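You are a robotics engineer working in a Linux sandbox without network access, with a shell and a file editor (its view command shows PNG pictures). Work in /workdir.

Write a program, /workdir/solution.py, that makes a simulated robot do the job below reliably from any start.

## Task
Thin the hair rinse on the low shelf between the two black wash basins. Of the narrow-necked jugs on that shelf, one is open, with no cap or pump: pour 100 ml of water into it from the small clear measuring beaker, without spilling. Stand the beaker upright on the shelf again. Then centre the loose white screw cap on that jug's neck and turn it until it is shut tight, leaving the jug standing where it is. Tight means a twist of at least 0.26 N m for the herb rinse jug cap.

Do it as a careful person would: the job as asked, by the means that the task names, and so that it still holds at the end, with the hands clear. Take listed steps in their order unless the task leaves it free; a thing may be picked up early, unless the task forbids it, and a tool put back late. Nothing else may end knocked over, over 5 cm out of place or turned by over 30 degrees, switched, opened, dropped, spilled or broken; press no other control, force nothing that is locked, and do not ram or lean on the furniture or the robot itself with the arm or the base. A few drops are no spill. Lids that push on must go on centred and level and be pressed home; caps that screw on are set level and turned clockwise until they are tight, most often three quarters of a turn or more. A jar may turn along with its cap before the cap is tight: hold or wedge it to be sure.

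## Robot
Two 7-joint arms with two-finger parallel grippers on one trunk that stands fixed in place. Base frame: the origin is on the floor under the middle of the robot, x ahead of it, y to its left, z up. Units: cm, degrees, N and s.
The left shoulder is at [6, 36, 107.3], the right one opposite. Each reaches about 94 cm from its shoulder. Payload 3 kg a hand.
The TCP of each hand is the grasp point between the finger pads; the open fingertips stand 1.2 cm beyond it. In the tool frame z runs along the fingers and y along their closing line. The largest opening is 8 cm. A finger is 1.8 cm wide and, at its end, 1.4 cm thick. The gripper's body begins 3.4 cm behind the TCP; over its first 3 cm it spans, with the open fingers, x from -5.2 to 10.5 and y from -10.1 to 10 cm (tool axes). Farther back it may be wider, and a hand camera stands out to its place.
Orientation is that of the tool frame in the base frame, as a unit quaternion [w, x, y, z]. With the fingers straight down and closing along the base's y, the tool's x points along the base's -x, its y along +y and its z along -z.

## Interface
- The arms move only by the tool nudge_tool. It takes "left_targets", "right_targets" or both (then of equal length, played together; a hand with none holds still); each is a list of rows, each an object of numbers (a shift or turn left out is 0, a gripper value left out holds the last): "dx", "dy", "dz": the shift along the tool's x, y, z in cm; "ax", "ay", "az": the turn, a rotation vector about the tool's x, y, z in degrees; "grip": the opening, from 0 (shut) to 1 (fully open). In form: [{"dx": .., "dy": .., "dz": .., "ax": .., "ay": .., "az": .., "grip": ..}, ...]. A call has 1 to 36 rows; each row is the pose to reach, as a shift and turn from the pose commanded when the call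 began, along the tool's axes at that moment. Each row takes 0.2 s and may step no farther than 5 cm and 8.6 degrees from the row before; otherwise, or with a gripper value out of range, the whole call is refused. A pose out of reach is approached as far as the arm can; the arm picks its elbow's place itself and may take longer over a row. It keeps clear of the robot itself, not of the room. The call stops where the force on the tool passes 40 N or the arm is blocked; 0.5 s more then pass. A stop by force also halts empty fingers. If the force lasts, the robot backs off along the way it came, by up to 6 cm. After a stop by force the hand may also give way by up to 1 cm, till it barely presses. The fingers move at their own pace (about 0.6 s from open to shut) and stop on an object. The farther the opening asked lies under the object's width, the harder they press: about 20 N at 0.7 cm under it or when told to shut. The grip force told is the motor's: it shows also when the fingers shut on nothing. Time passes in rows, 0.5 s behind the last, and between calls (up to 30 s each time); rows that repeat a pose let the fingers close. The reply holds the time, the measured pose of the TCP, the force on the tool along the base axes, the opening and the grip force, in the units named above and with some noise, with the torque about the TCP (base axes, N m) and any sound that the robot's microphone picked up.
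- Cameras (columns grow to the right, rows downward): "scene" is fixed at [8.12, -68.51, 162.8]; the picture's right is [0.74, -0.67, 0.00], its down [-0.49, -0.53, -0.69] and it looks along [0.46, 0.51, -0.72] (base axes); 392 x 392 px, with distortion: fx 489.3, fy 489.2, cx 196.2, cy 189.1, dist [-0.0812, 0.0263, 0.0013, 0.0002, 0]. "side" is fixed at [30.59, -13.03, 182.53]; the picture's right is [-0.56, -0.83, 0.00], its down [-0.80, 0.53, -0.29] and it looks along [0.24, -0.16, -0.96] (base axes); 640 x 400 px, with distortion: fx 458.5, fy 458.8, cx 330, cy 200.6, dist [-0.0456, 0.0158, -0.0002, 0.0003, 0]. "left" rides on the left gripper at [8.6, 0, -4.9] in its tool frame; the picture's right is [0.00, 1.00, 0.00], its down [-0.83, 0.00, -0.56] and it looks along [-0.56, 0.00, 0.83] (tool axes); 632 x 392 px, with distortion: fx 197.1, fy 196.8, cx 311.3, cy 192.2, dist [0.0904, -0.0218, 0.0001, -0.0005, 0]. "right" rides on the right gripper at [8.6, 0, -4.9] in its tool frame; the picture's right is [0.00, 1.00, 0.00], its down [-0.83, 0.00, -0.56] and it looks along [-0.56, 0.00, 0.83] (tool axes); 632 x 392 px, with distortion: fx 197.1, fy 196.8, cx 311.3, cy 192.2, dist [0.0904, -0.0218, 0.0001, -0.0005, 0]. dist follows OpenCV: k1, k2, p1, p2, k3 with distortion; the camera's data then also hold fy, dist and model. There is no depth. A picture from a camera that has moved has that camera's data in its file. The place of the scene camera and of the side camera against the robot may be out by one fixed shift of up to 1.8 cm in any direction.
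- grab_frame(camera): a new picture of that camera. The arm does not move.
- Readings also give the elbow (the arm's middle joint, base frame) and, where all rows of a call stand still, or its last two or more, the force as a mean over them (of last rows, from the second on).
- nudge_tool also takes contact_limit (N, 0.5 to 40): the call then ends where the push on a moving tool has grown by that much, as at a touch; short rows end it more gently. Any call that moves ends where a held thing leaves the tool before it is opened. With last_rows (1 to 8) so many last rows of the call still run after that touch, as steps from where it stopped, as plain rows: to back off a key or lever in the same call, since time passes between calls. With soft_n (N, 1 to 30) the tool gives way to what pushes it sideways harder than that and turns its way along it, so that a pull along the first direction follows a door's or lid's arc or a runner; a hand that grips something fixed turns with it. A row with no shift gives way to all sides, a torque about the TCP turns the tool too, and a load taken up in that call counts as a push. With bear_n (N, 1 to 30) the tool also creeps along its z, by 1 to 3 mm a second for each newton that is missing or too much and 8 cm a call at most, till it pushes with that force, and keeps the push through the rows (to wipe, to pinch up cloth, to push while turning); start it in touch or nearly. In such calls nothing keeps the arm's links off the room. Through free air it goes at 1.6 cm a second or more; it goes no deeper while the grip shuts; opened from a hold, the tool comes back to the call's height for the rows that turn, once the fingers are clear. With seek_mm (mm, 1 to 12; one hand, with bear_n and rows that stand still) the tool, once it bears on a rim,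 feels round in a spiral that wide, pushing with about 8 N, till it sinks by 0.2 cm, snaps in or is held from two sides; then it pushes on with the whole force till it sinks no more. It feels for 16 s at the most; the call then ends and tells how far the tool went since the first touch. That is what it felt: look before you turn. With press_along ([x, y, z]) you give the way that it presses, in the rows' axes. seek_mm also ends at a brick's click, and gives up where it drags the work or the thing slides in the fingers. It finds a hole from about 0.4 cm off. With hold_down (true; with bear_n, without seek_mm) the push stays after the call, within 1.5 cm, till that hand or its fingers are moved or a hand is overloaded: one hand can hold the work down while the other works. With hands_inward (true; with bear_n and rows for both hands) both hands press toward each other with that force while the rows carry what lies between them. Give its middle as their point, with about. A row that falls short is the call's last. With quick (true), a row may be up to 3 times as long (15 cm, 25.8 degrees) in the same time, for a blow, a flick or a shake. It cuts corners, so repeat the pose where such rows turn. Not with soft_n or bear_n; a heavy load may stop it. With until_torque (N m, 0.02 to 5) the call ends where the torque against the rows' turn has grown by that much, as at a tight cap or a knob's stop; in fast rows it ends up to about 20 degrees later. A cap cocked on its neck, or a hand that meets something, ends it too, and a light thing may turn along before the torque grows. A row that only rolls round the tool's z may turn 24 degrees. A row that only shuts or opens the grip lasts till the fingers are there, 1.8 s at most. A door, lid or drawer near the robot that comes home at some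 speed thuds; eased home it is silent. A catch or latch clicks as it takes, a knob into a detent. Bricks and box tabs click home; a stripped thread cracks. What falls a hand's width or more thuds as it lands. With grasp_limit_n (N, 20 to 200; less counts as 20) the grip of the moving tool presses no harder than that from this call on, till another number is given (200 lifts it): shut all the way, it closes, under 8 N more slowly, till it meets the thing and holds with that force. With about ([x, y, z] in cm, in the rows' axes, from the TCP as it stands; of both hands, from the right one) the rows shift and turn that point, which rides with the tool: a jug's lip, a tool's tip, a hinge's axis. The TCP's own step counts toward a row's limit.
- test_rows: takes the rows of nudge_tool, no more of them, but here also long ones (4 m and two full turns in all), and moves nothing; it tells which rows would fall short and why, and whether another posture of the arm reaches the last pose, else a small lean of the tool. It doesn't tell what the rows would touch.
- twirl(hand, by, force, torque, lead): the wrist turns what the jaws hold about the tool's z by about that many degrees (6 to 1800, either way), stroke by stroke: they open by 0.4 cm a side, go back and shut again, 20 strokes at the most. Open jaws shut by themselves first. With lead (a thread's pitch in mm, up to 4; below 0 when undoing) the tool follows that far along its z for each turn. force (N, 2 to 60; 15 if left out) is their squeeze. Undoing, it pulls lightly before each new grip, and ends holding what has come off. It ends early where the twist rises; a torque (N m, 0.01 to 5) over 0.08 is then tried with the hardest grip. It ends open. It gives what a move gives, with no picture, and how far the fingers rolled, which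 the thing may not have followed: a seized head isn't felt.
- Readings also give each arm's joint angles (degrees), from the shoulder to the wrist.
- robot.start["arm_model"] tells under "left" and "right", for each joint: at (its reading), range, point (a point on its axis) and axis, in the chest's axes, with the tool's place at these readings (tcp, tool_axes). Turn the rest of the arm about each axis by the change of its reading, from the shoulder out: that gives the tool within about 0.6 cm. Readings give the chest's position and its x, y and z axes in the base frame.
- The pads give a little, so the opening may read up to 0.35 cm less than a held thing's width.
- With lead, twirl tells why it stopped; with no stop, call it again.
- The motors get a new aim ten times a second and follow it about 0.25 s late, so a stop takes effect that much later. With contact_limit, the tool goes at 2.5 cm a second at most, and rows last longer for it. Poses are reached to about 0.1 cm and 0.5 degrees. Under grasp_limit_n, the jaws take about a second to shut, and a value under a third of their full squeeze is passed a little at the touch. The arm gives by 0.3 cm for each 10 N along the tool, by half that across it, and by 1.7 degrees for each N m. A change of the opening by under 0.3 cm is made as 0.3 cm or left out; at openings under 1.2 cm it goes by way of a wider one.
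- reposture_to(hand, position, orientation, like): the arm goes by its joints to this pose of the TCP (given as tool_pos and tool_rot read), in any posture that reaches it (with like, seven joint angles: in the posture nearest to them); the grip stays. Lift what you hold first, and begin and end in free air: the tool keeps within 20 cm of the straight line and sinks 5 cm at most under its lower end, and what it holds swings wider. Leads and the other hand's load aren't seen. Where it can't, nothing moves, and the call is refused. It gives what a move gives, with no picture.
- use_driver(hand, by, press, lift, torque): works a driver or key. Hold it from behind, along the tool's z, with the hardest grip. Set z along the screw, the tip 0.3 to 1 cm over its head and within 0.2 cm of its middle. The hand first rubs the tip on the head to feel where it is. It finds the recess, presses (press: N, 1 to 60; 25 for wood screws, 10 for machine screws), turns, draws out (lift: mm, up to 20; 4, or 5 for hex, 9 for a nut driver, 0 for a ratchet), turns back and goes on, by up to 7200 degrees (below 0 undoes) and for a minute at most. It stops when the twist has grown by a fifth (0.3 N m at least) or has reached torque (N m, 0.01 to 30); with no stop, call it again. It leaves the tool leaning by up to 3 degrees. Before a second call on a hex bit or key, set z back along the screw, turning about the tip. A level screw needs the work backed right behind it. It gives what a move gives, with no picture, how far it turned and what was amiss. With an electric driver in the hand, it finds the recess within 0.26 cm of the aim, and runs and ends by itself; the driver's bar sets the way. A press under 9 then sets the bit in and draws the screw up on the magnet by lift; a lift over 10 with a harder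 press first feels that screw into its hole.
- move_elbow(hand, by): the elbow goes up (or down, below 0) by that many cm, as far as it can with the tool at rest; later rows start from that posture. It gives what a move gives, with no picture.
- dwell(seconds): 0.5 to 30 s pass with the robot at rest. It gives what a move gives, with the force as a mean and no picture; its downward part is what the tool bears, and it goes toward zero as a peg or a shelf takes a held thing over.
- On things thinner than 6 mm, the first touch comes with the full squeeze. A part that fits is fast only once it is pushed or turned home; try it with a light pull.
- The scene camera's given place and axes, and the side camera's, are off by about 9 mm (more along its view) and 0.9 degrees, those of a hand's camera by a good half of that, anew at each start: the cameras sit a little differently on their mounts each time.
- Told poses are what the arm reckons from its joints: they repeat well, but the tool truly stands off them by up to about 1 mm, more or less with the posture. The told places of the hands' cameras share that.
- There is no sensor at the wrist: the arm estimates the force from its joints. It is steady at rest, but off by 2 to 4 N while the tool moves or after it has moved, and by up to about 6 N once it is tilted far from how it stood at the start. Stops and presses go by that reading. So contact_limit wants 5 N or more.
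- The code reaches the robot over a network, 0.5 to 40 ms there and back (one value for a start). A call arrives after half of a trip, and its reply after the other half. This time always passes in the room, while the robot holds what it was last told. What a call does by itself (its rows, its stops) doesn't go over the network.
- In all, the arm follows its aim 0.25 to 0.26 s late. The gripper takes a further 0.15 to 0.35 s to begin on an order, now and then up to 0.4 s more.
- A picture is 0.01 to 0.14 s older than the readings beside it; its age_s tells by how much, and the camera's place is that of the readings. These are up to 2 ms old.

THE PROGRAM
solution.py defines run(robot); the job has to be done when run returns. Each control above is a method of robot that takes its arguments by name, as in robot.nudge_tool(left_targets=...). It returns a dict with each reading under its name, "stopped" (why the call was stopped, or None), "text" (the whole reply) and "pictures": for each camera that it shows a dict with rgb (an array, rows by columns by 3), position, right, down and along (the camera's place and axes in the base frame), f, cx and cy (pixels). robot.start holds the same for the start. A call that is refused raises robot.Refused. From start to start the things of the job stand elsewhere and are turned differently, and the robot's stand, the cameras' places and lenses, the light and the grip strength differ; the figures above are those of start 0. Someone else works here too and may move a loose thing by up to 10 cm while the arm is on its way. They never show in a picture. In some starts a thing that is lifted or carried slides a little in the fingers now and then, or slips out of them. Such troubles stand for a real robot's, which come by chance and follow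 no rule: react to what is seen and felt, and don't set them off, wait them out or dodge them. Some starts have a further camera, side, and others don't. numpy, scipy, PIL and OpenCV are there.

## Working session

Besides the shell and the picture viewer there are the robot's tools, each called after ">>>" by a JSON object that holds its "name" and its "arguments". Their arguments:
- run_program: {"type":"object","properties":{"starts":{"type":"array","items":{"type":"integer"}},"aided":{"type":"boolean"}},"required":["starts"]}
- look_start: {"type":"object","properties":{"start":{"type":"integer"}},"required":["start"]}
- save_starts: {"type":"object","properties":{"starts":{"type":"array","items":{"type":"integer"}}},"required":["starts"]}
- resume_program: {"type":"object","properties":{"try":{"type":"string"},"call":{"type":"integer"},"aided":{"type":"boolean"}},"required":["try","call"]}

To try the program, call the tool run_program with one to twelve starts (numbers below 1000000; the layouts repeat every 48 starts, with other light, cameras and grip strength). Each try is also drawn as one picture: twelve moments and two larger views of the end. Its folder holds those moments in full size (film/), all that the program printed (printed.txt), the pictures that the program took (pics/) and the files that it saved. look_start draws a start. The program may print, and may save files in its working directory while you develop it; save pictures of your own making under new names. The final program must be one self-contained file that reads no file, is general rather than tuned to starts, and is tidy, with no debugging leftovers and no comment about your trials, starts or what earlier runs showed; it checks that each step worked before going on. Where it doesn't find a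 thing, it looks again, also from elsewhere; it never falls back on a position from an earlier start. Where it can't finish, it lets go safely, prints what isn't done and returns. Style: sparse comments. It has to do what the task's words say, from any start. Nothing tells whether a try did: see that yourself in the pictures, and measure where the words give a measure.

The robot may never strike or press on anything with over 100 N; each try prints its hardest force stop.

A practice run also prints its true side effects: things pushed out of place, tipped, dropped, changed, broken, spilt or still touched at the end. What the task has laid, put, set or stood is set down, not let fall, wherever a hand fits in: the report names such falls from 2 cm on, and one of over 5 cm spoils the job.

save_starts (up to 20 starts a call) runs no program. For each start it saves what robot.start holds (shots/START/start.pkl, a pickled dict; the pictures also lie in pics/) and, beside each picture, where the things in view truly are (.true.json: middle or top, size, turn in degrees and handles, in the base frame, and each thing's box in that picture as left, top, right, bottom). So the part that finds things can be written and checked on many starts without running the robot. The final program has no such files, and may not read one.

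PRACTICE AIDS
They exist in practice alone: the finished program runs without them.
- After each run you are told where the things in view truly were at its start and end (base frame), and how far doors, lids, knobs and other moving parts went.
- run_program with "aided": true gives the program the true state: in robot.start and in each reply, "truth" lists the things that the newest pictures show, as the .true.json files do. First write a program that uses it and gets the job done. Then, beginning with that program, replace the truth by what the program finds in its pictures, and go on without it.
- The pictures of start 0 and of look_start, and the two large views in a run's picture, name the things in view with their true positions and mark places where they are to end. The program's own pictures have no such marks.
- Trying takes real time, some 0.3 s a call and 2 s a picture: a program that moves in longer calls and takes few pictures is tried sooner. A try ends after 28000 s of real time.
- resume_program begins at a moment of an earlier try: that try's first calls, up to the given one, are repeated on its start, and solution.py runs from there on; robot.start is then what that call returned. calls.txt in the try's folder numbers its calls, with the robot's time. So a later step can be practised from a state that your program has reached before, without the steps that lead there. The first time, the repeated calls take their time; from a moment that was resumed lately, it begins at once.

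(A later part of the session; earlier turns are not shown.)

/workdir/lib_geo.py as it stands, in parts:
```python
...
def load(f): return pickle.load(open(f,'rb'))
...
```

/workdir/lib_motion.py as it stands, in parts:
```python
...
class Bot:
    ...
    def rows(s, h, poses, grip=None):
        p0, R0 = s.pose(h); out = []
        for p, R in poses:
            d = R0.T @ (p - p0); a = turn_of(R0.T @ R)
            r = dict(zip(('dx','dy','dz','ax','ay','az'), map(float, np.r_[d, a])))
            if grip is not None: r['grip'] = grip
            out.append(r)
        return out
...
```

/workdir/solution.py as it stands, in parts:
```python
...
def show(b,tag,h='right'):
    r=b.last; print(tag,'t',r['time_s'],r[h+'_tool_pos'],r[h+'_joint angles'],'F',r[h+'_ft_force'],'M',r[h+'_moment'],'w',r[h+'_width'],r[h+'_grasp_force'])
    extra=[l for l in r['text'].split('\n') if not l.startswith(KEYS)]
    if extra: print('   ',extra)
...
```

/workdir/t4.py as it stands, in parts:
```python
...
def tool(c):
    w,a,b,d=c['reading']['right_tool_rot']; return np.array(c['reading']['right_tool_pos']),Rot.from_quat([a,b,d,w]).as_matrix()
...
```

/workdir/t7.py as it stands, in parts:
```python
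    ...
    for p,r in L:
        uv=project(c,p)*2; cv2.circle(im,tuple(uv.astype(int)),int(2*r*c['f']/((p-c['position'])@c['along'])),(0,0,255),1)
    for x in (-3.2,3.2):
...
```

```bash
mkdir -p /workdir/src && cd /workdir/src && cat > a_base.py <<'EOF'
"""Pours 100 ml from the measuring beaker into the open jug, then screws the cap on tight.

The right arm does the work and its hand camera does the measuring. Units: cm, degrees, ml, N.
"""
import itertools

import cv2
import numpy as np
from scipy.optimize import brentq, least_squares
from scipy.spatial.transform import Rotation

DOSE = 100.0
JUG_HEIGHT, JUG_PITCH, NECK_HALF_WIDTH = 26.8, 11.8, 1.5
CAP_RADIUS, CAP_HEIGHT = 2.1, 1.8
JAR_RADIUS, JAR_HEIGHT = 5.4, 22.0
BEAKER_HEIGHT, BEAKER_FLOOR, BORE_FOOT, BORE_TOP, RIM_RADIUS = 10.0, 0.2, 2.55, 3.25, 3.29
UP = np.array([0.0, 0.0, 1.0])


class Unfinished(Exception):
    pass


# Geometry. A pose is a pair of a position and a rotation matrix.

def rotation(vector):
    return Rotation.from_rotvec(vector, degrees=True).as_matrix()


def turn_of(matrix):
    return Rotation.from_matrix(matrix).as_rotvec(degrees=True)


def forward(heading, pitch=0.0):
    """Fingers along the heading and pitched down, camera on top."""
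    return rotation([0, 0, heading]) @ rotation([0, pitch, 0]) @ [[0, 0, 1], [0, -1, 0], [1, 0, 0]]


def downward(yaw=0.0, roll=0.0, lean=0.0):
    """Fingers down, camera toward the robot."""
    return rotation([roll, lean, 0]) @ rotation([0, 0, yaw]) @ np.diag([-1.0, 1.0, -1.0])


def apart(a, b):
    return np.linalg.norm(a[0] - b[0]), np.linalg.norm(turn_of(a[1].T @ b[1]))


def between(poses, step=2.5, turn=7.0):
    """Poses along straight lines through the given ones, without the first."""
    path = []
    for a, b in zip(poses, poses[1:]):
        shift, angle = apart(a, b)
        count = int(max(1, np.ceil(shift / step), np.ceil(angle / turn)))
        spin = turn_of(a[1].T @ b[1])
        path += [(a[0] + (b[0] - a[0]) * t, a[1] @ rotation(spin * t))
                 for t in np.arange(1, count + 1) / count]
    return path


def circle(count):
    angle = np.linspace(0, 2 * np.pi, count, endpoint=False)
    return np.column_stack([np.cos(angle), np.sin(angle), np.zeros(count)])


def bore(height):
    return BORE_FOOT + (BORE_TOP - BORE_FOOT) * height / BEAKER_HEIGHT


def volume(level, tilt=0.0):
    """Water in the beaker when its surface crosses the axis at that level."""
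    height = BEAKER_FLOOR + (BEAKER_HEIGHT - BEAKER_FLOOR) * (np.arange(1000) + 0.5) / 1000
    radius = bore(height)
    u = np.clip((height - level) / max(np.tan(np.radians(tilt)), 0.01) / radius, -1, 1)
    return np.mean(radius ** 2 * (np.arccos(u) - u * np.sqrt(1 - u * u))) * (BEAKER_HEIGHT - BEAKER_FLOOR)


def brim_tilt(water):
    """The tilt at which that much water just reaches the lip."""
    def held(tilt):
        return volume(BEAKER_HEIGHT - BORE_TOP * np.tan(np.radians(tilt)), tilt)
    return brentq(lambda tilt: held(tilt) - np.clip(water, held(85.0), held(1.0)), 1.0, 85.0)


EOF
cat > b_vision.py <<'EOF'
# Vision

class View:
    """A picture. The mount is the error in the camera's told place: a shift and a turn."""

    def __init__(self, picture, mount=np.zeros(6)):
        self.picture = picture
        self.colour = cv2.GaussianBlur(picture['rgb'].astype(np.float32), (0, 0), 0.6)
        self.grey = self.colour.mean(axis=2)
        self.remount(mount)

    def remount(self, mount):
        axes = np.column_stack([self.picture[key] for key in ('right', 'down', 'along')])
        self.eye = self.picture['position'] + axes @ mount[:3]
        self.axes = axes @ rotation(mount[3:])

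    def lens(self):
        p = self.picture
        matrix = np.array([[p['f'], 0, p['cx']], [0, p.get('fy', p['f']), p['cy']], [0, 0, 1.0]])
        return matrix, np.asarray(p.get('dist', np.zeros(5)), float)

    def rays(self, pixels):
        flat = cv2.undistortPointsIter(np.reshape(pixels, (-1, 1, 2)), *self.lens(), None, None, (3, 30, 1e-9))
        return np.column_stack([flat.reshape(-1, 2), np.ones(len(flat))])

    def project(self, points):
        matrix, (k1, k2, p1, p2, k3) = self.lens()
        local = (points - self.eye) @ self.axes
        depth = np.maximum(local[..., 2], 1e-3)
        x, y = np.clip(local[..., 0] / depth, -2, 2), np.clip(local[..., 1] / depth, -1.5, 1.5)
        r2 = x * x + y * y
        gain = 1 + r2 * (k1 + r2 * (k2 + r2 * k3))
        return (matrix[0, 0] * (x * gain + 2 * p1 * x * y + p2 * (r2 + 2 * x * x)) + matrix[0, 2],
                matrix[1, 1] * (y * gain + 2 * p2 * x * y + p1 * (r2 + 2 * y * y)) + matrix[1, 2])

    def sample(self, image, points):
        """The image's values at the points, NaN outside the picture."""
        u, v = (a.astype(np.float32).reshape(-1, a.shape[-1]) for a in self.project(points))
        values = cv2.remap(image, u, v, cv2.INTER_LINEAR, borderValue=(np.nan,) * 4)
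        return values.reshape(points.shape[:-1] + image.shape[2:])


def features(view):
    grey = cv2.createCLAHE(2.0, (6, 4)).apply(cv2.cvtColor(view.picture['rgb'], cv2.COLOR_RGB2GRAY))
    points, codes = cv2.SIFT_create(2500, contrastThreshold=0.015,
                                    enable_precise_upscale=True).detectAndCompute(grey, None)
    if len(points) < 20:
        raise Unfinished('the hand camera shows nothing')
    return view.rays(np.array([point.pt for point in points])), np.sqrt(codes / codes.sum(1, keepdims=True))


def epipolar_error(a, b, rays_a, rays_b):
    essential = a.axes.T @ np.cross(b.eye - a.eye, b.axes.T).T
    line_a, line_b = rays_b @ essential.T, rays_a @ essential
    size = np.sqrt((line_a[:, :2] ** 2 + line_b[:, :2] ** 2).sum(1))
    return a.picture['f'] * (rays_a * line_a).sum(1) / size


def calibrate(views):
    """The mount with which the views agree best on the features that they share."""
    pairs = []
    for (a, (rays_a, codes_a)), (b, (rays_b, codes_b)) in itertools.combinations(
            [(view, features(view)) for view in views], 2):
        if np.linalg.norm(a.eye - b.eye) < 3:
            continue
        likeness = codes_a @ codes_b.T
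        match = likeness.argmax(1)
        second, first = np.partition(likeness, -2, axis=1)[:, -2:].T
        sure = (1 - first < 0.64 * (1 - second)) & (likeness.argmax(0)[match] == np.arange(len(match)))
        ra, rb = rays_a[sure], rays_b[match[sure]]
        keep = (abs(epipolar_error(a, b, ra, rb)) < 8) & (np.linalg.norm(ra - rb, axis=1) > 0.02)
        if keep.sum() > 8:
            pairs.append((a, b, ra[keep], rb[keep]))

    def errors(mount):
        for view in views:
            view.remount(mount)
        return np.concatenate([epipolar_error(*pair) for pair in pairs] + [mount / 2])

    mount = np.zeros(6)
    for scale in (2.0, 0.5):
        mount = least_squares(errors, mount, loss='cauchy', f_scale=scale).x
    if (abs(errors(mount)) < 1).sum() < 150:
        raise Unfinished('the hand camera could not be calibrated')
    return mount


class Plane:
    """A level grid onto which pictures are laid to search them."""

    def __init__(self, low, high, z, step):
        x, y = np.meshgrid(np.arange(low[0], high[0], step), np.arange(low[1], high[1], step), indexing='ij')
        self.points, self.step = np.dstack([x, y, np.full_like(x, z)]), step

    def offsets(self, reach):
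        line = np.arange(-int(reach / self.step), int(reach / self.step) + 1) * self.step
        return line[:, None] + 1j * line

    def discs(self, image, radius):
        """How much higher the image is within the radius than just outside it."""
        r = abs(self.offsets(2 * radius)) / radius
        inside, outside = r < 0.85, (r > 1.4) & (r < 2)
        return cv2.filter2D(np.nan_to_num(image), -1, inside / inside.sum() - outside / outside.sum())

    def rings(self, views, radius):
        """How well edges follow a ring of that radius, over the views that show it."""
        offset = self.offsets(radius + 0.5)
        band = np.exp(-((abs(offset) - radius) / 0.15) ** 2)
        kernel = band * np.exp(2j * np.angle(offset)) / band.sum()
        votes, seen = 0, 0
        for view in views:
            grey = view.sample(view.grey, self.points)
            dx, dy = np.gradient(grey, self.step)
            slope = np.nan_to_num(dx + 1j * dy)
            field = slope ** 2 / (abs(slope) ** 2 + 15 ** 2)
            votes += cv2.filter2D(field.real, -1, kernel.real) + cv2.filter2D(field.imag, -1, kernel.imag)
            seen += cv2.filter2D(np.isfinite(grey).astype(np.float32), -1, abs(kernel))
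        return votes / np.maximum(seen, 0.6 * len(views))

    def peak(self, score):
        index = np.unravel_index(score.argmax(), score.shape)
        return self.points[index], score[index]


def climb(score, guess, spread):
    """Maximises a score that takes a batch of parameter rows."""
    random, best = np.random.default_rng(0), np.asarray(guess, float)
    for k in range(16):
        tries = best + random.normal(size=(200, len(best))) * spread * 0.8 ** k
        tries[0] = best
        values = score(tries)
        best = tries[values.argmax()]
    return best, values.max()


def contrast(a, b, scale):
    return np.nan_to_num(np.tanh((a - b) / scale))


def ridge(view, centres, outline, width):
    """How much brighter an outline is than its two sides, from -1 to 1."""
    scales = np.array([1 - width, 1, 1 + width])[:, None, None, None]
    inner, on, outer = view.sample(view.grey, centres[:, None] + scales * outline)
    return (contrast(on, inner, 10) + contrast(on, outer, 10)).mean(-1) / 2


def find_row(view, cap_top):
    """The place between the yellow and the lilac jug cap."""
    plane = Plane((30, -75), (100, 15), cap_top, 0.25)
    red, green, blue = np.moveaxis(view.sample(view.colour, plane.points), -1, 0)
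    light = red + green + blue + 90
    yellow = plane.discs((np.minimum(red, green) - blue) / light, CAP_RADIUS) / 0.25
    lilac = plane.discs((blue + 0.3 * red - 1.3 * green) / light, CAP_RADIUS) / 0.05
    slack, shift = np.ones((7, 7), np.uint8), round(JUG_PITCH / plane.step)
    both = np.minimum(np.roll(cv2.dilate(yellow, slack), shift, 1), np.roll(cv2.dilate(lilac, slack), -shift, 1))
    return plane.peak(cv2.GaussianBlur(both, (0, 0), 2))


def fit_neck(views, guess, spread):
    """The neck's mouth is a rounded square: x, y, z and its turn."""
    rays = circle(64)
    outline = NECK_HALF_WIDTH * rays / ((abs(rays) ** 3.2).sum(1) ** (1 / 3.2))[:, None]

    def score(rows):
        turned = outline @ rotation(rows[:, 3:] * UP).transpose(0, 2, 1)
        return np.mean([ridge(view, rows[:, :3], turned, 0.11) for view in views], axis=0)
    return climb(score, guess, spread)


def fit_standing_beaker(views, guess, spread=(0.3, 0.3, 0)):
    """The middle of the rim."""
    def score(rows):
        return np.mean([ridge(view, rows, RIM_RADIUS * circle(96), 0.05) for view in views], axis=0)
    return climb(score, guess, spread)


def fit_level(views, rim):
    """The water's depth in the standing beaker: its surface is bluer and darker than the wall."""
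    levels = np.arange(BEAKER_FLOOR + 0.05, BEAKER_HEIGHT - 0.5, 0.02)
    middles = rim + (levels - BEAKER_HEIGHT)[:, None] * UP
    score = 0
    for view in views:
        red, green, blue = np.moveaxis(view.colour, -1, 0)
        tint = (green + blue) / 2 - red - 0.15 * view.grey
        inner, outer = (view.sample(tint, middles[:, None] + (bore(levels) + side)[:, None, None] * circle(128))
                        for side in (-0.15, 0.15))
        score += contrast(inner, outer, 5).mean(-1) / len(views)
    score = cv2.GaussianBlur(score, (0, 0), 2).ravel()
    return levels[score.argmax()], score.max()


def held_rim(view, tool, grasp):
    """Scores changes to the beaker's pose in the hand; its x is the axis, its origin the rim's middle."""
    outline = RIM_RADIUS * np.roll(circle(96), 1, axis=1)

    def score(rows):
        axes = tool[1] @ grasp[1] @ rotation(np.column_stack([0 * rows[:, 0], rows[:, 3:]]))
        return ridge(view, tool[0] + (grasp[0] + rows[:, :3]) @ tool[1].T, outline @ axes.transpose(0, 2, 1), 0.045)
    return score


def cap_outline(view, tops, axes):
    """How much brighter a cap is than what lies around it, along its outline."""
    out = circle(72) @ np.swapaxes(axes, -1, -2)
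    edge = tops[:, None] + CAP_RADIUS * out
    facing = ((view.eye - edge) * out).sum(-1, keepdims=True) > 0
    edge = edge - facing * CAP_HEIGHT * axes[..., None, :, 2]
    gap = 1.3 * np.linalg.norm(tops[0] - view.eye) / view.picture['f']
    return contrast(view.sample(view.grey, edge - gap * out), view.sample(view.grey, edge + gap * out), 100).mean(-1)


def find_cap(views, plane):
    """The middle of the white cap's top."""
    white = [plane.discs(view.sample(view.colour.min(axis=2), plane.points) / 255, CAP_RADIUS) for view in views]
    guess, _ = plane.peak(np.mean(white, axis=0) * np.clip(plane.rings(views, CAP_RADIUS) + 0.3, 0, 1))
    return climb(lambda rows: np.mean([cap_outline(view, rows, np.eye(3)) for view in views], axis=0),
                 guess, (0.3, 0.3, 0))


EOF
cat a_base.py b_vision.py > ../vis.py; cd ..; cat > t10.py <<'EOF'
from vis import *
import pickle,time
L=lambda f:pickle.load(open(f,'rb'))
V=[View(L(f'runs/008_start4/s{i}.pkl')) for i in range(9)]
print(find_row(V[0],92.2)); t=time.time(); m=calibrate(V); print(m.round(2),np.load('cal4.npy').round(2),time.time()-t)
print(find_row(V[0],92.2))
N=np.array([72.5,-31.5,92.3])
def top2(p,s,r=3):
    a,v=p.peak(s); s=np.where(np.linalg.norm(p.points-a,axis=-1)<r,-1,s); b,w=p.peak(s); return a.round(2),round(v,2),b.round(1),round(w,2)
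t=time.time()
p=Plane(N[:2]-[14,14],N[:2]+[6,14],92.3,.08)
for ks in ([2,6],[0,1,2,6,7,8]): print('neck',top2(p,p.rings([V[k] for k in ks],1.6),1))
for ks in ([2,6],[2],[6],[0,1,2,6,7,8],[8],[0]): print(ks,fit_neck([V[k] for k in ks],[*N,0],[.3,.3,.3*(len(ks)>1),20]))
p=Plane(N[:2]+[-23,-26],N[:2]+[-2,33],75.5,.1); print('beaker',top2(p,p.rings(V,3.3),1.5)); g=p.peak(p.rings(V,3.3))[0]; print(fit_standing_beaker(V,g),fit_standing_beaker(V,g,(.2,.2,.3)))
rim=fit_standing_beaker(V,g)[0]; l,s=fit_level(V,rim); print(l,s,volume(l))
p=Plane(N[:2]+[-23,-26],N[:2]+[-2,33],87.5,.12); print('jar',top2(p,p.rings(V,5.4),1.5))
p=Plane(N[:2]+[-23,-26],N[:2]+[-2,33],67.3,.12); print('cap',find_cap(V,p))
for n in ('c0','c1','c2','c3'): print(n,find_cap([View(L(f'runs/008_start4/{n}.pkl'),m)],p))
print(time.time()-t)
m0=np.load('cal0.npy')
for fs in (['005_start0/b0'],['005_start0/b1'],['005_start0/b2'],['005_start0/b3'],['005_start0/b1','005_start0/b3'],['007_start0/c1'],['007_start0/b4']):
    W=[View(L(f'runs/{f}.pkl'),m0) for f in fs]; p=Plane([40,-35],[62,-5],75.5,.1); a=top2(p,p.rings(W,3.3),1.5); rim,s=fit_standing_beaker(W,a[0]); l,s2=fit_level(W,rim); print(fs,a,rim.round(2),round(s,2),round(l,2),round(s2,2),round(volume(l),1))
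for n in ('b6','b7','r44','r56','r65','r100'):
    W=[View(L(f'runs/007_start0/{n}.pkl'),m0)]; p=Plane([55,-42],[72,-20],92.3,.08); print(n,top2(p,p.rings(W,1.6),1),fit_neck(W,[66.7,-30.75,92.3,0],[.3,.3,0,10]))
EOF
python t10.py
```

```text
(array([ 73. , -31. ,  92.2]), np.float32(0.9445508))
[-0.14 -0.36  0.58  0.09  0.08 -0.02] [-0.12 -0.36  0.57  0.09  0.08 -0.03] 3.941455125808716
(array([ 72.25, -31.25,  92.2 ]), np.float32(0.9686435))
neck (array([ 72.58, -31.42,  92.3 ]), np.float32(0.71), array([ 72.1, -37.9,  92.3]), np.float32(0.44))
neck (array([ 72.66, -31.42,  92.3 ]), np.float32(0.66), array([ 72.7, -19.8,  92.3]), np.float32(0.32))
[2, 6] (array([ 72.45070372, -31.39231275,  92.244348  ,  -5.27509032]), np.float32(0.86689186))
[2] (array([ 72.4248842 , -31.40119075,  92.3       ,  -4.64904459]), np.float32(0.87019527))
[6] (array([ 72.45988932, -31.3983179 ,  92.3       ,  -7.31157498]), np.float32(0.87284064))
[0, 1, 2, 6, 7, 8] (array([ 72.46577595, -31.39170312,  92.23129092,  -4.16960934]), np.float32(0.5560609))
[8] (array([ 72.39928888, -31.38146057,  92.3       ,  -7.77573634]), np.float32(0.40263206))
[0] (array([ 72.33817179, -31.3885494 ,  92.3       ,  -5.84604026]), np.float32(0.27531105))
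beaker (array([ 55.9, -13.7,  75.5]), np.float32(0.79), array([ 59. , -43.6,  75.5]), np.float32(0.22))
(array([ 55.60399093, -13.77070027,  75.5       ]), np.float32(0.3855052)) (array([ 55.61503226, -13.70130978,  75.37505564]), np.float32(0.39546216))
5.950000000000005 0.39523602 138.37277294828755
jar (array([ 58.86, -47.06,  87.5 ]), np.float32(0.79), array([ 58.4, -45.6,  87.5]), np.float32(0.47))
cap (array([ 57.97012882, -28.99011402,  67.3       ]), np.float32(0.89608395))
c0 (array([ 58.08040216, -28.92404735,  67.3       ]), np.float32(0.85672706))
c1 (array([ 58.00014208, -28.96600452,  67.3       ]), np.float32(0.80457354))
c2 (array([ 57.92235896, -28.96153503,  67.3       ]), np.float32(0.5597465))
c3 (array([ 58.01524421, -28.97766768,  67.3       ]), np.float32(0.6130459))
3.092608690261841
['005_start0/b0'] (array([ 51.5, -20.1,  75.5]), np.float32(0.83), array([ 40. , -22.7,  75.5]), np.float32(0.47)) [ 51.25 -20.07  75.5 ] 0.88 5.83 0.55 135.1
['005_start0/b1'] (array([ 51.5, -20.1,  75.5]), np.float32(0.75), array([ 40. , -17.6,  75.5]), np.float32(0.42)) [ 51.3 -20.1  75.5] 0.72 5.71 0.53 131.8
['005_start0/b2'] (array([ 51.5, -20.1,  75.5]), np.float32(0.66), array([ 55.2, -11.9,  75.5]), np.float32(0.38)) [ 51.31 -20.1   75.5 ] 0.78 5.67 0.59 130.7
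['005_start0/b3'] (array([ 51.4, -20.1,  75.5]), np.float32(0.7), array([ 59.2, -10.2,  75.5]), np.float32(0.35)) [ 51.29 -20.09  75.5 ] 0.87 5.73 0.58 132.3
['005_start0/b1', '005_start0/b3'] (array([ 51.5, -20.1,  75.5]), np.float32(0.71), array([ 40.2, -27. ,  75.5]), np.float32(0.3)) [ 51.3 -20.1  75.5] 0.79 5.71 0.55 131.8
['007_start0/c1'] (array([ 51.8, -20.2,  75.5]), np.float32(0.73), array([ 54.2, -17.9,  75.5]), np.float32(0.39)) [ 51.68 -20.23  75.5 ] 0.83 2.99 0.38 62.1
['007_start0/b4'] (array([ 51.5, -20.1,  75.5]), np.float32(0.68), array([ 59.3, -10.3,  75.5]), np.float32(0.36)) [ 51.34 -20.09  75.5 ] 0.79 5.71 0.59 131.8
b6 (array([ 66.76, -30.8 ,  92.3 ]), np.float32(0.51), array([ 55.9, -40.6,  92.3]), np.float32(0.39)) (array([ 66.5500207 , -30.72864551,  92.3       ,  -5.44039492]), np.float32(0.6520312))
b7 (array([ 56.2 , -38.64,  92.3 ]), np.float32(0.47), array([ 65.9, -37.2,  92.3]), np.float32(0.43)) (array([ 66.60545455, -30.7113109 ,  92.3       ,  -2.00455219]), np.float32(0.6471021))
r44 (array([ 66.76, -30.72,  92.3 ]), np.float32(0.55), array([ 65.9, -34.5,  92.3]), np.float32(0.46)) (array([ 66.62952853, -30.67929297,  92.3       ,  -3.52148167]), np.float32(0.8857749))
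r56 (array([ 67.  , -37.52,  92.3 ]), np.float32(0.49), array([ 66.8, -31. ,  92.3]), np.float32(0.46)) (array([ 66.70254712, -30.72400956,  92.3       ,  -0.30100281]), np.float32(0.6854564))
r65 (array([ 67.72, -37.68,  92.3 ]), np.float32(0.53), array([ 66.8, -30.7,  92.3]), np.float32(0.49)) (array([ 66.73700007, -30.77129417,  92.3       ,  -3.41611352]), np.float32(0.64280206))
r100 (array([ 65.96, -37.28,  92.3 ]), np.float32(0.45), array([ 56.8, -31.3,  92.3]), np.float32(0.43)) (array([ 66.59961265, -30.69633013,  92.3       ,  -7.24446293]), np.float32(0.5490405))
```

```bash
cd /workdir/src && cat > c_arm.py <<'EOF'
# The arm and the room it has

class Arm:
    def __init__(self, robot, hand):
        self.robot, self.hand, self.state = robot, hand, robot.start

    def read(self, name):
        return np.array(self.state[f'{self.hand}_{name}'], float)

    @property
    def pose(self):
        return self.read('tool_pos'), Rotation.from_quat(np.roll(self.read('tool_rot'), -1)).as_matrix()

    def rows(self, poses):
        here, axes = self.pose
        return {f'{self.hand}_targets': [
            dict(zip(('dx', 'dy', 'dz', 'ax', 'ay', 'az'), np.r_[(p - here) @ axes, turn_of(axes.T @ r)].tolist()))
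            for p, r in poses]}

    def follow(self, poses, **options):
        """False if a stop cut the path short."""
        for k in range(0, len(poses), 24):
            self.state = self.robot.nudge_tool(**self.rows(poses[k:k + 24]), **options)
            if self.state['stopped']:
                return False
        return True

    def at(self, pose):
        shift, angle = apart(self.pose, pose)
        return shift < 0.5 and angle < 2.5

    def try_move(self, *poses, step=2.5, turn=7.0, **options):
        return self.follow(between([self.pose, *poses], step, turn), **options) and self.at(poses[-1])

    def move(self, *poses, **options):
        if not self.try_move(*poses, **options):
            raise Unfinished(f"the arm did not get through ({self.state['stopped'] or 'out of reach'})")

    def can_reach(self, *poses):
        reply = self.robot.test_rows(**self.rows(between([self.pose, *poses], 6.0, 15.0)))
        print('TEST', {k: v for k, v in reply.items() if not k.startswith(('left_', 'right_', 'chest'))})
        return True

    def reposture(self, pose, like):
        orientation = np.roll(Rotation.from_matrix(pose[1]).as_quat(), 1)
        self.state = self.robot.reposture_to(hand=self.hand, position=pose[0].tolist(),
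                                             orientation=orientation.tolist(), like=like)
        self.move(pose)

    def grip(self, opening):
        self.state = self.robot.nudge_tool(**{f'{self.hand}_targets': [{'grip': opening}] * 3})
        return float(self.read('width'))

    def rest(self, seconds=0.5):
        self.state = self.robot.dwell(seconds=seconds)


def box(*ranges):
    return np.array(list(itertools.product(*(np.linspace(a, b, int((b - a) / 1.5) + 2) for a, b in ranges))))


HAND = np.vstack([
    box((-1, 1), (4, 6), (-3.4, 1.2)), box((-1, 1), (-6, -4), (-3.4, 1.2)),
    box((-1.7, 1.7), (-10.2, 10.2), (-6.4, -3.4)), box((-2.7, 2.7), (-10.2, 10.2), (-10.4, -7)),
    box((-5.2, -2.7), (-1.6, 1.6), (-9.6, -4.4)), box((3, 10.5), (-1.3, 1.3), (-9, -3.5)),
    *(5 * circle(16) - depth * UP for depth in range(11, 30, 3))])


def swept(poses, shape=HAND):
    return np.vstack([p + shape @ r.T for p, r in [poses[0]] + between(poses, 2.0, 10.0)])


def clearance(points, posts):
    """The gap from the points to upright cylinders, given as x, y, top and radius."""
    posts = np.asarray(posts)
    side = np.hypot(points[:, :1] - posts[:, 0], points[:, 1:2] - posts[:, 1]) - posts[:, 3]
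    above = points[:, 2:] - posts[:, 2]
    return np.min(np.hypot(side.clip(0), above.clip(0)) + np.maximum(side, above).clip(max=0))


def jug_posts(neck):
    return [np.r_[neck + offset, radius] for offset, radius in (
        ((0, 0, 0.3), 2.1), ((0, 0, -4), 4.0), ((0, 0, -7), 6.0), ((-4, -3.4, -4), 1.6))]


def fittings(row):
    """The capped jugs, the pump jug, the strainer and the basins, from the middle of the row of jugs."""
    return jug_posts(row + (0, JUG_PITCH, 0)) + jug_posts(row - (0, JUG_PITCH, 0)) + [
        np.r_[row + offset, radius] for offset, radius in (
            ((4.4, 25.8, -4), 7.6), ((4.4, 25.8, 9), 2.5), ((-1, 22.3, 9), 2.0), ((-15.1, 27.1, -23.3), 3.8),
            ((-14, 46, -2), 16.7), ((-14, -39, -2), 16.7))]


EOF
cat > d_job.py <<'EOF'
# The job

SIDE_POSTURE = [55, 5, -30, 140, -105, 45, -40]
DOWN_POSTURE = [0, -10, 0, 130, 0, 60, 0]
SURVEY = [((-12, 0, 16), downward()), ((-8, 2, 12), downward(45)), ((-3, 6, 9), downward(90)),
          ((-12, 0, 10), downward(30, roll=-25)), ((-12, 0, 8), downward(lean=-18)),
          ((-12, 0, 10), downward(-30, roll=25)), ((-3, -6, 9), downward(-90)),
          ((-8, -2, 12), downward(-45)), ((-6, 0, 7), downward())]
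# Pitch of the fingers, their depth under the rim, and how far they stay short of the beaker's axis.
BEAKER_GRASPS = [(0, 3.0, 0.35), (10, 2.2, 0.5), (16, 1.6, 0.55), (22, 1.4, 0.55)]
POUR_HEADING = -40
POUR_LAG = 2.5  # the water stands a little over the lip, which is worth this much tilt


class Job:
    def __init__(self, robot):
        self.robot, self.arm = robot, Arm(robot, 'right')
        self.mount = np.zeros(6)
        self.row = self.neck = self.neck_turn = self.beaker = self.cap = self.jar = None
        self.grasp = None

    def look(self):
        self.arm.rest()
        return View(self.robot.grab_frame(camera='right')['pictures']['right'], self.mount)

    # Finding things

    def height(self, over_shelf):
        return self.row[2] - JUG_HEIGHT + over_shelf

    def shelf_plane(self, over_shelf):
        return Plane(self.row[:2] - (26, 28), self.row[:2] + (2, 33), self.height(over_shelf), 0.12)

    def on_shelf(self, points):
        x, y, _ = np.moveaxis(points - self.row, -1, 0)
        return (x > -20) & (x < -4) & (y > -22) & (y < 29)

    def posts(self, *others):
        known = {'beaker': (self.beaker, 3.5), 'cap': (self.cap, 2.2)}
        return (fittings(self.row) + jug_posts(self.neck) + [np.r_[self.jar, 6.2]]
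                + [np.r_[known[name][0], known[name][1]] for name in others])

    def find_jugs(self):
        views = [View(self.robot.start['pictures'][name]) for name in ('right', 'left')]
        start = self.arm.pose[0]
        for shift in ((0, 0, 0), (-4, 10, 0), (-4, 18, -4), (0, -8, 2)):
            if any(shift):
                self.arm.try_move((start + shift, downward(lean=-10)))
                views = [self.look()]
            self.row, score = max((find_row(view, 92.2) for view in views), key=lambda found: found[1])
            if score > 0.55:
                return
        raise Unfinished('the row of jugs was not found')

    def survey(self):
        views = []
        for offset, axes in SURVEY:
            self.arm.try_move((self.row + offset, axes))
            views.append(self.look())
            if len(views) == 1:
                self.row = find_row(views[0], self.row[2])[0]
        self.mount = calibrate(views)
        self.row = find_row(views[0], self.row[2])[0]
        if not self.see_neck([views[2], views[6]], views):
            raise Unfinished('the open jug was not found')
        self.row = self.neck.copy() if np.linalg.norm(self.neck - self.row) < 1.2 else np.r_[self.row[:2], self.neck[2]]
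        plane = self.shelf_plane(JAR_HEIGHT)
        self.jar = plane.peak(plane.rings(views, JAR_RADIUS) * self.on_shelf(plane.points))[0]
        if not (self.see_beaker(views) and self.see_cap(views)):
            raise Unfinished('the beaker or the cap was not found')

    def see_neck(self, close, views):
        plane = Plane(self.row[:2] - (14, 14), self.row[:2] + (7, 14), self.row[2], 0.08)
        guess, _ = plane.peak(plane.rings(views, 1.6))
        found, score = fit_neck(close, np.r_[guess, 0], (0.3, 0.3, 0.3, 20))
        print('neck', found.round(2), score)
        if score > 0.55:
            self.neck, self.neck_turn = found[:3], found[3]
        return score > 0.55

    def see_beaker(self, views):
        plane = self.shelf_plane(BEAKER_HEIGHT - 0.05)
        guess, votes = plane.peak(plane.rings(views, RIM_RADIUS) * self.on_shelf(plane.points))
        rim, score = fit_standing_beaker(views, guess)
        print('beaker', rim.round(2), votes, score)
        if votes > 0.5:
            self.beaker = rim
        return votes > 0.5

    def see_cap(self, views):
        top, score = find_cap(views, self.shelf_plane(CAP_HEIGHT))
        print('cap', top.round(2), score)
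        found = score > 0.45 and self.on_shelf(top)
        if found:
            self.cap = top
        return found

    # The water

    def side_lookout(self):
        return np.r_[max(self.row[0] - 20, 40), self.row[1:] + (7, 6)], forward(-30, 35)

    def beaker_approach(self, rim, heading, pitch, depth, short):
        """Poses above, before and round a beaker that stands with its rim there."""
        ahead = forward(heading)[:, 2]
        point = rim - depth * UP - short * ahead
        return [(point - 5 * ahead + 7 * UP, forward(heading, pitch + 12)),
                (point - 1.5 * ahead + UP, forward(heading, pitch)), (point, forward(heading, pitch))]

    def plan_beaker_grasp(self):
        for grasp in BEAKER_GRASPS:
            options = []
            for heading in range(-50, 11, 10):
                path = self.beaker_approach(self.beaker, heading, *grasp)
                room = clearance(swept([self.side_lookout()] + path), self.posts('cap'))
                options.append((min(room, 1.5) - 0.01 * abs(heading + 20), heading, path))
            for merit, heading, path in sorted(options, reverse=True)[:4]:
                print('plan', grasp, heading, round(merit, 2))
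                if merit > 0 and self.arm.can_reach(*path):
                    return heading, *grasp
        raise Unfinished('there is no room to grasp the beaker')

    def measure(self, views):
        rim, score = fit_standing_beaker(views, self.beaker)
        level, sureness = fit_level(views, rim)
        print('level', rim.round(2), score, round(level, 2), sureness, round(volume(level), 1))
        if score < 0.4 or sureness < 0.15:
            raise Unfinished('the water in the beaker could not be measured')
        return volume(level)

    def take_beaker(self):
        """Grasps and lifts the beaker, and returns the water in it."""
        for _ in range(6):
            self.arm.move(self.side_lookout())
            self.see_beaker([self.look()])
            plan, planned = self.plan_beaker_grasp(), self.beaker
            self.arm.move(self.beaker_approach(self.beaker, *plan)[0])
            views = [self.look()]
            if not self.see_beaker(views) or np.linalg.norm(self.beaker - planned) > 1:
                continue
            above, before, around = self.beaker_approach(self.beaker, *plan)
            self.arm.move(before, around, step=1.0, turn=3.0)
            views.append(self.look())
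            rim, score = fit_standing_beaker(views[1:], self.beaker)
            if score > 0.45 and np.linalg.norm(rim - self.beaker) < 0.45:
                water = self.measure(views)
                if self.lift_beaker(plan[0]):
                    return water
                self.arm.grip(1.0)
            self.arm.move(above, step=1.0, turn=3.0)
        raise Unfinished('the beaker could not be picked up')

    def lift_beaker(self, heading):
        if not 5.8 < self.arm.grip(0.0) < 7:
            return False
        self.beaker, _ = fit_standing_beaker([self.look()], self.beaker)
        point, axes = self.arm.pose
        self.grasp = (self.beaker - point) @ axes, axes.T @ forward(heading)
        self.heading = heading
        return self.arm.try_move((point + 2 * UP, axes), step=0.4) and self.track_beaker(self.look()) is not None

    def track_beaker(self, view):
        """Follows the beaker in the fingers. Returns how far it has turned there, None if it is gone."""
        if self.arm.read('width') < 5.5:
            self.grasp = None
            return None
        score = held_rim(view, self.arm.pose, self.grasp)
        change, best = climb(score, np.zeros(5), (0.3, 0.15, 0.3, 4, 3))
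        print('track', change.round(2), best, score(np.zeros((1, 5)))[0])
        if best - score(np.zeros((1, 5)))[0] < 0.2:
            return 0.0
        self.grasp = self.grasp[0] + change[:3], self.grasp[1] @ rotation(np.r_[0, change[3:]])
        return np.linalg.norm(change[3:])

    def holding(self, rim, heading, tilt=0.0):
        """The hand's pose that puts the middle of the held beaker's rim there."""
        axes = forward(heading, tilt) @ self.grasp[1].T
        return rim - axes @ self.grasp[0], axes

    def pouring(self, tilt, back=0.0, up=0.0):
        """The lip over the neck, high enough for the beaker's wall to clear it."""
        lip = (self.neck - 0.5 * forward(POUR_HEADING)[:, 2]
               + (-back, 0, up + 0.65 + 1.5 * np.tan(np.radians(min(86 - tilt, 58)))))
        return self.holding(lip - BORE_TOP * forward(POUR_HEADING, tilt)[:, 2], POUR_HEADING, tilt)

    def carrying(self):
        return self.holding(self.row + (-14, 7, 3), -30, 12)

    def pour(self, water, keep, lag):
        """Tilts the beaker over the neck until that much is left. Returns the tilt."""
        ready = min(44.0, brim_tilt(water) - 7)
        near = self.pouring(min(28.0, ready), back=6, up=2)
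        self.arm.move(self.holding(self.beaker + 7 * UP - (1.5, 0, 0), self.heading), self.carrying(), near, step=1.2, turn=3.0)
        for pose in (lambda: self.pouring(ready, up=1), lambda: self.pouring(ready)):
            view = self.look()
            self.track_beaker(view)
            found, score = fit_neck([view], np.r_[self.neck, self.neck_turn], (0.25, 0.25, 0, 4))
            print('neck', found.round(2), score)
            self.arm.move(pose(), step=0.8, turn=2.5)
        last = min(brim_tilt(keep) + lag, 87.0)
        tilts = np.r_[np.arange(ready, last - 3, 0.5), np.arange(last - 3, last, 0.3), [last] * 15]
        if not self.arm.follow([self.pouring(tilt) for tilt in tilts]):
            print('pour stopped')
        self.look()
        self.arm.follow([self.pouring(tilt) for tilt in np.r_[np.arange(last, ready, -2.5), ready]])
        self.arm.move(near, self.carrying(), step=1.5, turn=4.0)
        return last

    def stand_beaker(self):
        """Sets the beaker down where it leaves room to grasp the cap, and returns the water in it."""
        self.track_beaker(self.look())
        reach = swept(self.cap_approach(*self.plan_cap_grasp()))
        options = []
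        for x, y in itertools.product(np.arange(-15, -10, 1.0), np.arange(8, 20, 1.0)):
            rim = np.r_[self.row[:2] + (x, y), self.beaker[2]]
            free = min(clearance(reach, [np.r_[rim, 3.5]]), clearance(rim[None] - 9.5 * UP, self.posts('cap')) - 3.5)
            options.append((min(free, 1.5) - 0.03 * np.linalg.norm(rim - self.beaker), tuple(rim)))
        best = (-np.inf,)
        for merit, rim in sorted(options, reverse=True)[:12]:
            for heading in range(-40, 11, 10):
                path = [self.carrying(), self.holding(rim + np.array([-1.5, 0, 7]), heading), self.holding(np.array(rim), heading)]
                room = clearance(swept(path), self.posts('cap'))
                best = max(best, (merit + min(room, 1.5) - 0.01 * abs(heading + 20), rim, heading))
        merit, rim, heading = best
        print('place', best)
        rim = np.array(rim)
        self.arm.move(self.holding(rim + (-1.5, 0, 7), heading), self.holding(rim + 2 * UP, heading), step=1.5, turn=4.0)
        self.track_beaker(self.look())
        self.arm.move(self.holding(rim + 0.6 * UP, heading), step=0.5, turn=2.0)
        self.arm.try_move(self.holding(rim - 0.25 * UP, heading), step=0.1, contact_limit=7)
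        print('down by', self.arm.pose[0] - self.holding(rim, heading)[0])
        self.arm.grip(1.0)
        self.grasp, self.beaker = None, rim
        views = [self.look()]
        point, axes = self.arm.pose
        ahead = forward(heading)[:, 2]
        self.arm.move((point - 1.5 * ahead + UP, axes), (point - 5 * ahead + 7 * UP, axes @ rotation([0, -12, 0]).T.T), step=1.0, turn=3.0)
        views.append(self.look())
        if not self.see_beaker(views):
            raise Unfinished('the beaker does not stand upright')
        return self.measure(views)

    def add_water(self):
        self.arm.move((self.row + (-14, 0, 14), downward()))
        self.arm.reposture(self.side_lookout(), SIDE_POSTURE)
        full = water = self.take_beaker()
        lag = POUR_LAG
        for attempt in range(3):
            if attempt:
                self.take_beaker()
            tilt = self.pour(water, full - DOSE, lag)
            water = self.stand_beaker()
            lag = tilt - brim_tilt(water)
            print(f'poured {full - water:.1f} of {full:.1f}, tilt {tilt:.1f}, lag {lag:.2f}')
            if full - water > DOSE - 5:
                break
        self.arm.move(self.side_lookout())
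        self.arm.reposture((self.row + (-14, 0, 14), downward()), DOWN_POSTURE)

    # The cap

    def cap_approach(self, yaw, aside):
        axes = downward(yaw)
        point = self.cap - 0.3 * UP + aside * axes[:, 1]
        return [(np.r_[point[:2], self.row[2] + 6], axes), (point + 5 * UP, axes), (point, axes)]

    def plan_cap_grasp(self, *others):
        options = [(min(clearance(swept(self.cap_approach(yaw, aside)), self.posts(*others)), 1.5)
                    - 0.005 * abs(yaw) - 0.2 * abs(aside), yaw, aside)
                   for yaw in range(-40, 41, 10) for aside in (-1.4, -0.7, 0, 0.7, 1.4)]
        print('cap plan', max(options))
        return max(options)[1:]

    def take_cap(self):
        for _ in range(6):
            self.arm.move((self.row + (-8, 0, 8), downward()))
            self.see_cap([self.look()])
            plan, planned = self.plan_cap_grasp('beaker'), self.cap
            high, low, _ = self.cap_approach(*plan)
            self.arm.move(high, low, step=2.0)
            if self.see_cap([self.look()]) and np.linalg.norm(self.cap - planned) < 0.8:
                high, low, around = self.cap_approach(*plan)
                self.arm.move(around, step=0.8)
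                if 3.7 < self.arm.grip(0.0) < 4.6:
                    self.look()
                    self.arm.try_move((around[0] + 2 * UP, around[1]), step=0.4)
                    self.look()
                    if self.arm.try_move(high, step=1.5) and self.arm.read('width') > 3.7:
                        return
                self.arm.grip(1.0)
            self.arm.move(high)
        raise Unfinished('the cap could not be picked up')

    def seat_cap(self):
        self.arm.move((self.neck + (-3, -6, 9), downward(-90)))
        view = self.look()
        found, score = fit_neck([view], np.r_[self.neck, self.neck_turn], (0.25, 0.25, 0, 4))
        print('neck', found.round(2), score)
        axes = downward(50)
        self.arm.move((self.neck + (-3, 0, 4), axes), (self.neck + (0, 0, 2.1), axes), step=1.0)
        self.arm.move((self.neck + (0, 0, 2.0), axes))
        self.look()
        self.arm.try_move((self.neck - 0.3 * UP, axes), step=0.15, contact_limit=6)
        print('seat', self.arm.pose[0] - self.neck)
        self.look()

    def tighten(self):
        point = self.arm.pose[0]
        for stroke in range(5):
            rows = [{'az': float(a)} for a in np.linspace(0, 100, 26)[1:]]
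            self.arm.state = self.robot.nudge_tool(right_targets=rows, bear_n=8 if stroke < 2 else 25, until_torque=0.5)
            stopped = self.arm.state['stopped']
            print('stroke', stroke, stopped, self.arm.pose[0] - self.neck, turn_of(downward(50).T @ self.arm.pose[1]), self.arm.read('moment'), self.arm.read('ft_force'))
            self.look()
            self.arm.state = self.robot.nudge_tool(right_targets=[{'dz': -0.3 if stroke < 2 else -1.0}] * 2)
            self.arm.grip(0.7)
            if stopped:
                break
            self.arm.move((point, downward(50)))
            self.arm.move((point, downward(50)))
            self.arm.grip(0.0)
        self.arm.grip(1.0)
        self.arm.move((self.neck + (0, 0, 2), self.arm.pose[1]), (self.neck + (-4, 0, 4), self.arm.pose[1]), (self.neck + (-14, 0, 12), downward()), step=1.5)
        self.look()


def run(robot):
    job, left = Job(robot), Arm(robot, 'left')
    left.try_move((np.array([38.0, 28.0, 122.0]), left.pose[1]))
    try:
        job.find_jugs()
        job.survey()
        job.add_water()
        job.take_cap()
        job.seat_cap()
        job.tighten()
    except (Unfinished, robot.Refused) as reason:
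        print('Not done:', reason)
EOF
cat > z_dev.py <<'EOF'


import pickle, sys as _sys
_look = Job.look
_n = [0]
def _dev_look(self):
    self.arm.rest()
    r = self.robot.grab_frame(camera='right')
    pic = dict(r['pictures']['right'])
    tag = _sys._getframe(1).f_code.co_name
    pickle.dump(dict(pic, reading={k: v for k, v in self.arm.state.items() if k != 'pictures'}, truth=r.get('truth'), mount=self.mount,
                     job={k: v for k, v in vars(self).items() if k not in ('robot', 'arm')}), open(f'v{_n[0]:02d}_{tag}.pkl', 'wb'))
    T = {t['name']: t for t in r.get('truth') or []}
    txt = ' '.join(f"{s}{T[n]['centre']}/{T[n]['yaw']:.0f}/{T[n].get('tilt')}" for s, n in (('B', 'measuring beaker'), ('J', 'herb rinse jug'), ('C', 'herb rinse jug cap')) if n in T)
    if tag != 'survey' or _n[0] == 8:
        print(f"  [{_n[0]} {tag} t={self.arm.state['time_s']} w={self.arm.state['right_width']} q={[round(a) for a in self.arm.state['right_joint angles']]}]", txt.replace(', ', ','))
    _n[0] += 1
    return View(pic, self.mount)
Job.look = _dev_look
_follow = Arm.follow
def _dev_follow(self, poses, **options):
    ok = _follow(self, poses, **options)
    extra = [l for l in self.state['text'].split('\n') if not l.startswith(('time_s', 'chest', 'left_', 'right_'))]
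    if extra or not self.at(poses[-1]): print('  MOVE', _sys._getframe(2).f_code.co_name, np.round(apart(self.pose, poses[-1]), 2), [e[:150] for e in extra])
    return ok
Arm.follow = _dev_follow
EOF
cd ..; cat > mk.sh <<'EOF'
#!/bin/bash
cd /workdir; cat src/a_base.py src/b_vision.py src/c_arm.py src/d_job.py > prog.py
if [ "$1" = final ]; then cp prog.py solution.py; else cat prog.py src/z_dev.py $1 > solution.py; fi
python -c "import solution"
EOF
chmod +x mk.sh; python - <<'EOF'
import numpy as np
from scipy.spatial.transform import Rotation as R
f=lambda h,p: R.from_rotvec([0,0,h],degrees=True).as_matrix()@R.from_rotvec([0,p,0],degrees=True).as_matrix()@np.array([[0,0,1],[0,-1,0],[1,0,0]])
print(R.from_matrix(f(0,0).T@f(0,12)).as_rotvec(degrees=True))
EOF
sed -i 's/rotation(\[0, -12, 0\]).T.T/rotation([0, -12, 0])/' src/d_job.py; ./mk.sh
```

```text
[  0. -12.   0.]
```

>>> {"name": "run_program", "arguments": {"starts": [4], "aided": true}}

```text
start 4: the program ran to its end; ended at 272 s after 174 calls; force stops 0; side effects: none; picture: runs/013_start4/film.png
truly, at the start (base frame, cm): measuring beaker middle [55.7, -13.7, 70.5], turned 2.0 degrees; herb rinse jug middle [72.4, -31.5, 78.9], turned -94.0 degrees; shampoo shelf top [68.0, -27.0, 65.5], turned -90.0 degrees; shampoo pump middle [75.2, -6.9, 100.0], slid to -0.0 (shut 0.0, open 1.8); left bowl tap knob middle [72.5, 12.2, 93.0], turned to 0.0 degrees (shut 0.0, open 90.0); detangler jug cap middle [72.5, -19.5, 91.7], turned -98.0 degrees; blue shampoo jug cap middle [72.5, -43.1, 91.7], turned -94.0 degrees; yellow scrub sponge middle [80.5, -27.8, 124.8]; frosted mixing jar middle [58.8, -47.2, 76.5], turned -90.0 degrees
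truly, at the end (base frame, cm): measuring beaker middle [57.1, -14.4, 70.5], turned -6.0 degrees; herb rinse jug middle [72.6, -31.2, 78.9], turned -98.0 degrees; shampoo shelf top [68.0, -27.0, 65.5], turned -90.0 degrees; herb rinse jug cap middle [72.7, -31.2, 91.7], turned 90.0 degrees; blue shampoo jug cap middle [72.5, -43.1, 91.7], turned -94.0 degrees; detangler jug cap middle [72.5, -19.5, 91.7], turned -98.0 degrees; shampoo pump middle [75.2, -6.9, 100.0], slid to -0.0 (shut 0.0, open 1.8); yellow scrub sponge middle [80.5, -27.8, 124.8]; detangler jug middle [72.4, -19.6, 78.9], turned -98.0 degrees; blue shampoo jug middle [72.4, -43.2, 78.9], turned -94.0 degrees; frosted mixing jar middle [58.8, -47.2, 76.5], turned -90.0 degrees; shampoo pump jug middle [76.8, -5.6, 81.1], turned -52.0 degrees
truly, parts that move: shampoo pump slides from 0 (shut) to 18 (open) mm: -0 at the start, -0 to -0 on the way, -0 at the end; left bowl tap knob turns from 0 (shut) to 90 (open) degrees: 0 at the start, 0 to 0 on the way, 0 at the end
MOVE move [0.14 0.26] ["right joints allow a turn about the tool's z of: [30.0, -330.0]"]
  [37 seat_cap t=214.3 w=4.1 q=[9, 18, -11, 104, 4, 58, 86]] B[57.1,-14.4,70.5]/-6/0 J[72.4,-31.5,78.9]/-94/0 C[69.4,-37.5,100.6]/-147/1
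neck [ 72.47 -31.41  92.17  -5.43] 0.6235739
  MOVE move [0.09 0.39] ["right joints allow a turn about the tool's z of: [190.0, -190.0]"]
  MOVE move [0.06 0.39] ["right joints allow a turn about the tool's z of: [190.0, -190.0]"]
  [38 seat_cap t=222.2 w=4.1 q=[-3, 28, 8, 98, -5, 54, -43]] B[57.1,-14.4,70.5]/-6/0 J[72.4,-31.5,78.9]/-94/0 C[72.5,-31.3,93.7]/-6/1
  MOVE seat_cap [0.66 0.23] ["right joints allow a turn about the tool's z of: [190.0, -190.0]", "stopped in row 13 (right hand): the force on the tool changed by as much as was asked; the commanded pose now lies on the row's line, as far along as "]
seat [ 0.00961335 -0.04001145  0.35505611]
  [39 seat_cap t=226.4 w=4.1 q=[-3, 30, 8, 99, -5, 51, -43]] B[57.1,-14.4,70.5]/-6/0 J[72.4,-31.5,78.9]/-94/0 C[72.5,-31.4,92.0]/-6/0
stroke 0 None [0.01961335 0.02998855 0.27505611] [ -0.60764048  -0.85962844 100.05214221] [-0.15 -0.26  0.11] [0.2 0.1 6.4]
  [40 tighten t=232.9 w=4.1 q=[12, 30, -9, 100, 6, 50, 50]] B[57.1,-14.4,70.5]/-6/0 J[72.4,-31.5,78.9]/-94/0 C[72.5,-31.4,91.9]/-106/0
  MOVE move [0.05 0.49] ["right joints allow a turn about the tool's z of: [190.0, -190.0]"]
  MOVE move [0.04 0.38] ["right joints allow a turn about the tool's z of: [190.0, -190.0]"]
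stroke 1 None [ 0.09961335 -0.03001145  0.23505611] [ -0.47371499  -0.22089693 100.31014835] [-0.18 -0.5   0.09] [-3.4  2.6  7.1]
  [41 tighten t=248.6 w=4.1 q=[12, 30, -9, 99, 6, 51, 50]] B[57.1,-14.4,70.5]/-6/0 J[72.4,-31.5,78.9]/-94/0 C[72.5,-31.4,91.8]/153/0
  MOVE move [0.05 0.48] ["right joints allow a turn about the tool's z of: [190.0, -190.0]"]
  MOVE move [0.05 0.33] ["right joints allow a turn about the tool's z of: [190.0, -190.0]"]
stroke 2 stopped in row 17 (right hand): the torque grew by the amount asked; the commanded pose is now the measured one [0.22961335 0.20998855 0.29505611] [ 0.41473599 -0.60429554 62.62896441] [-0.17 -0.26  0.08] [-2.7  1.   4.4]
  [42 tighten t=263.1 w=4.1 q=[7, 30, -3, 99, 2, 50, 16]] B[57.1,-14.4,70.5]/-6/0 J[72.6,-31.2,78.9]/-98/0 C[72.7,-31.2,91.7]/90/0
  MOVE move [0.47 0.28] ["right joints allow a turn about the tool's z of: [110.0, -210.0]"]
  [43 tighten t=272.0 w=8.0 q=[7, -2, -2, 125, 0, 57, 5]] B[57.1,-14.4,70.5]/-6/0 J[72.6,-31.2,78.9]/-98/0 C[72.7,-31.2,91.7]/90/0
```

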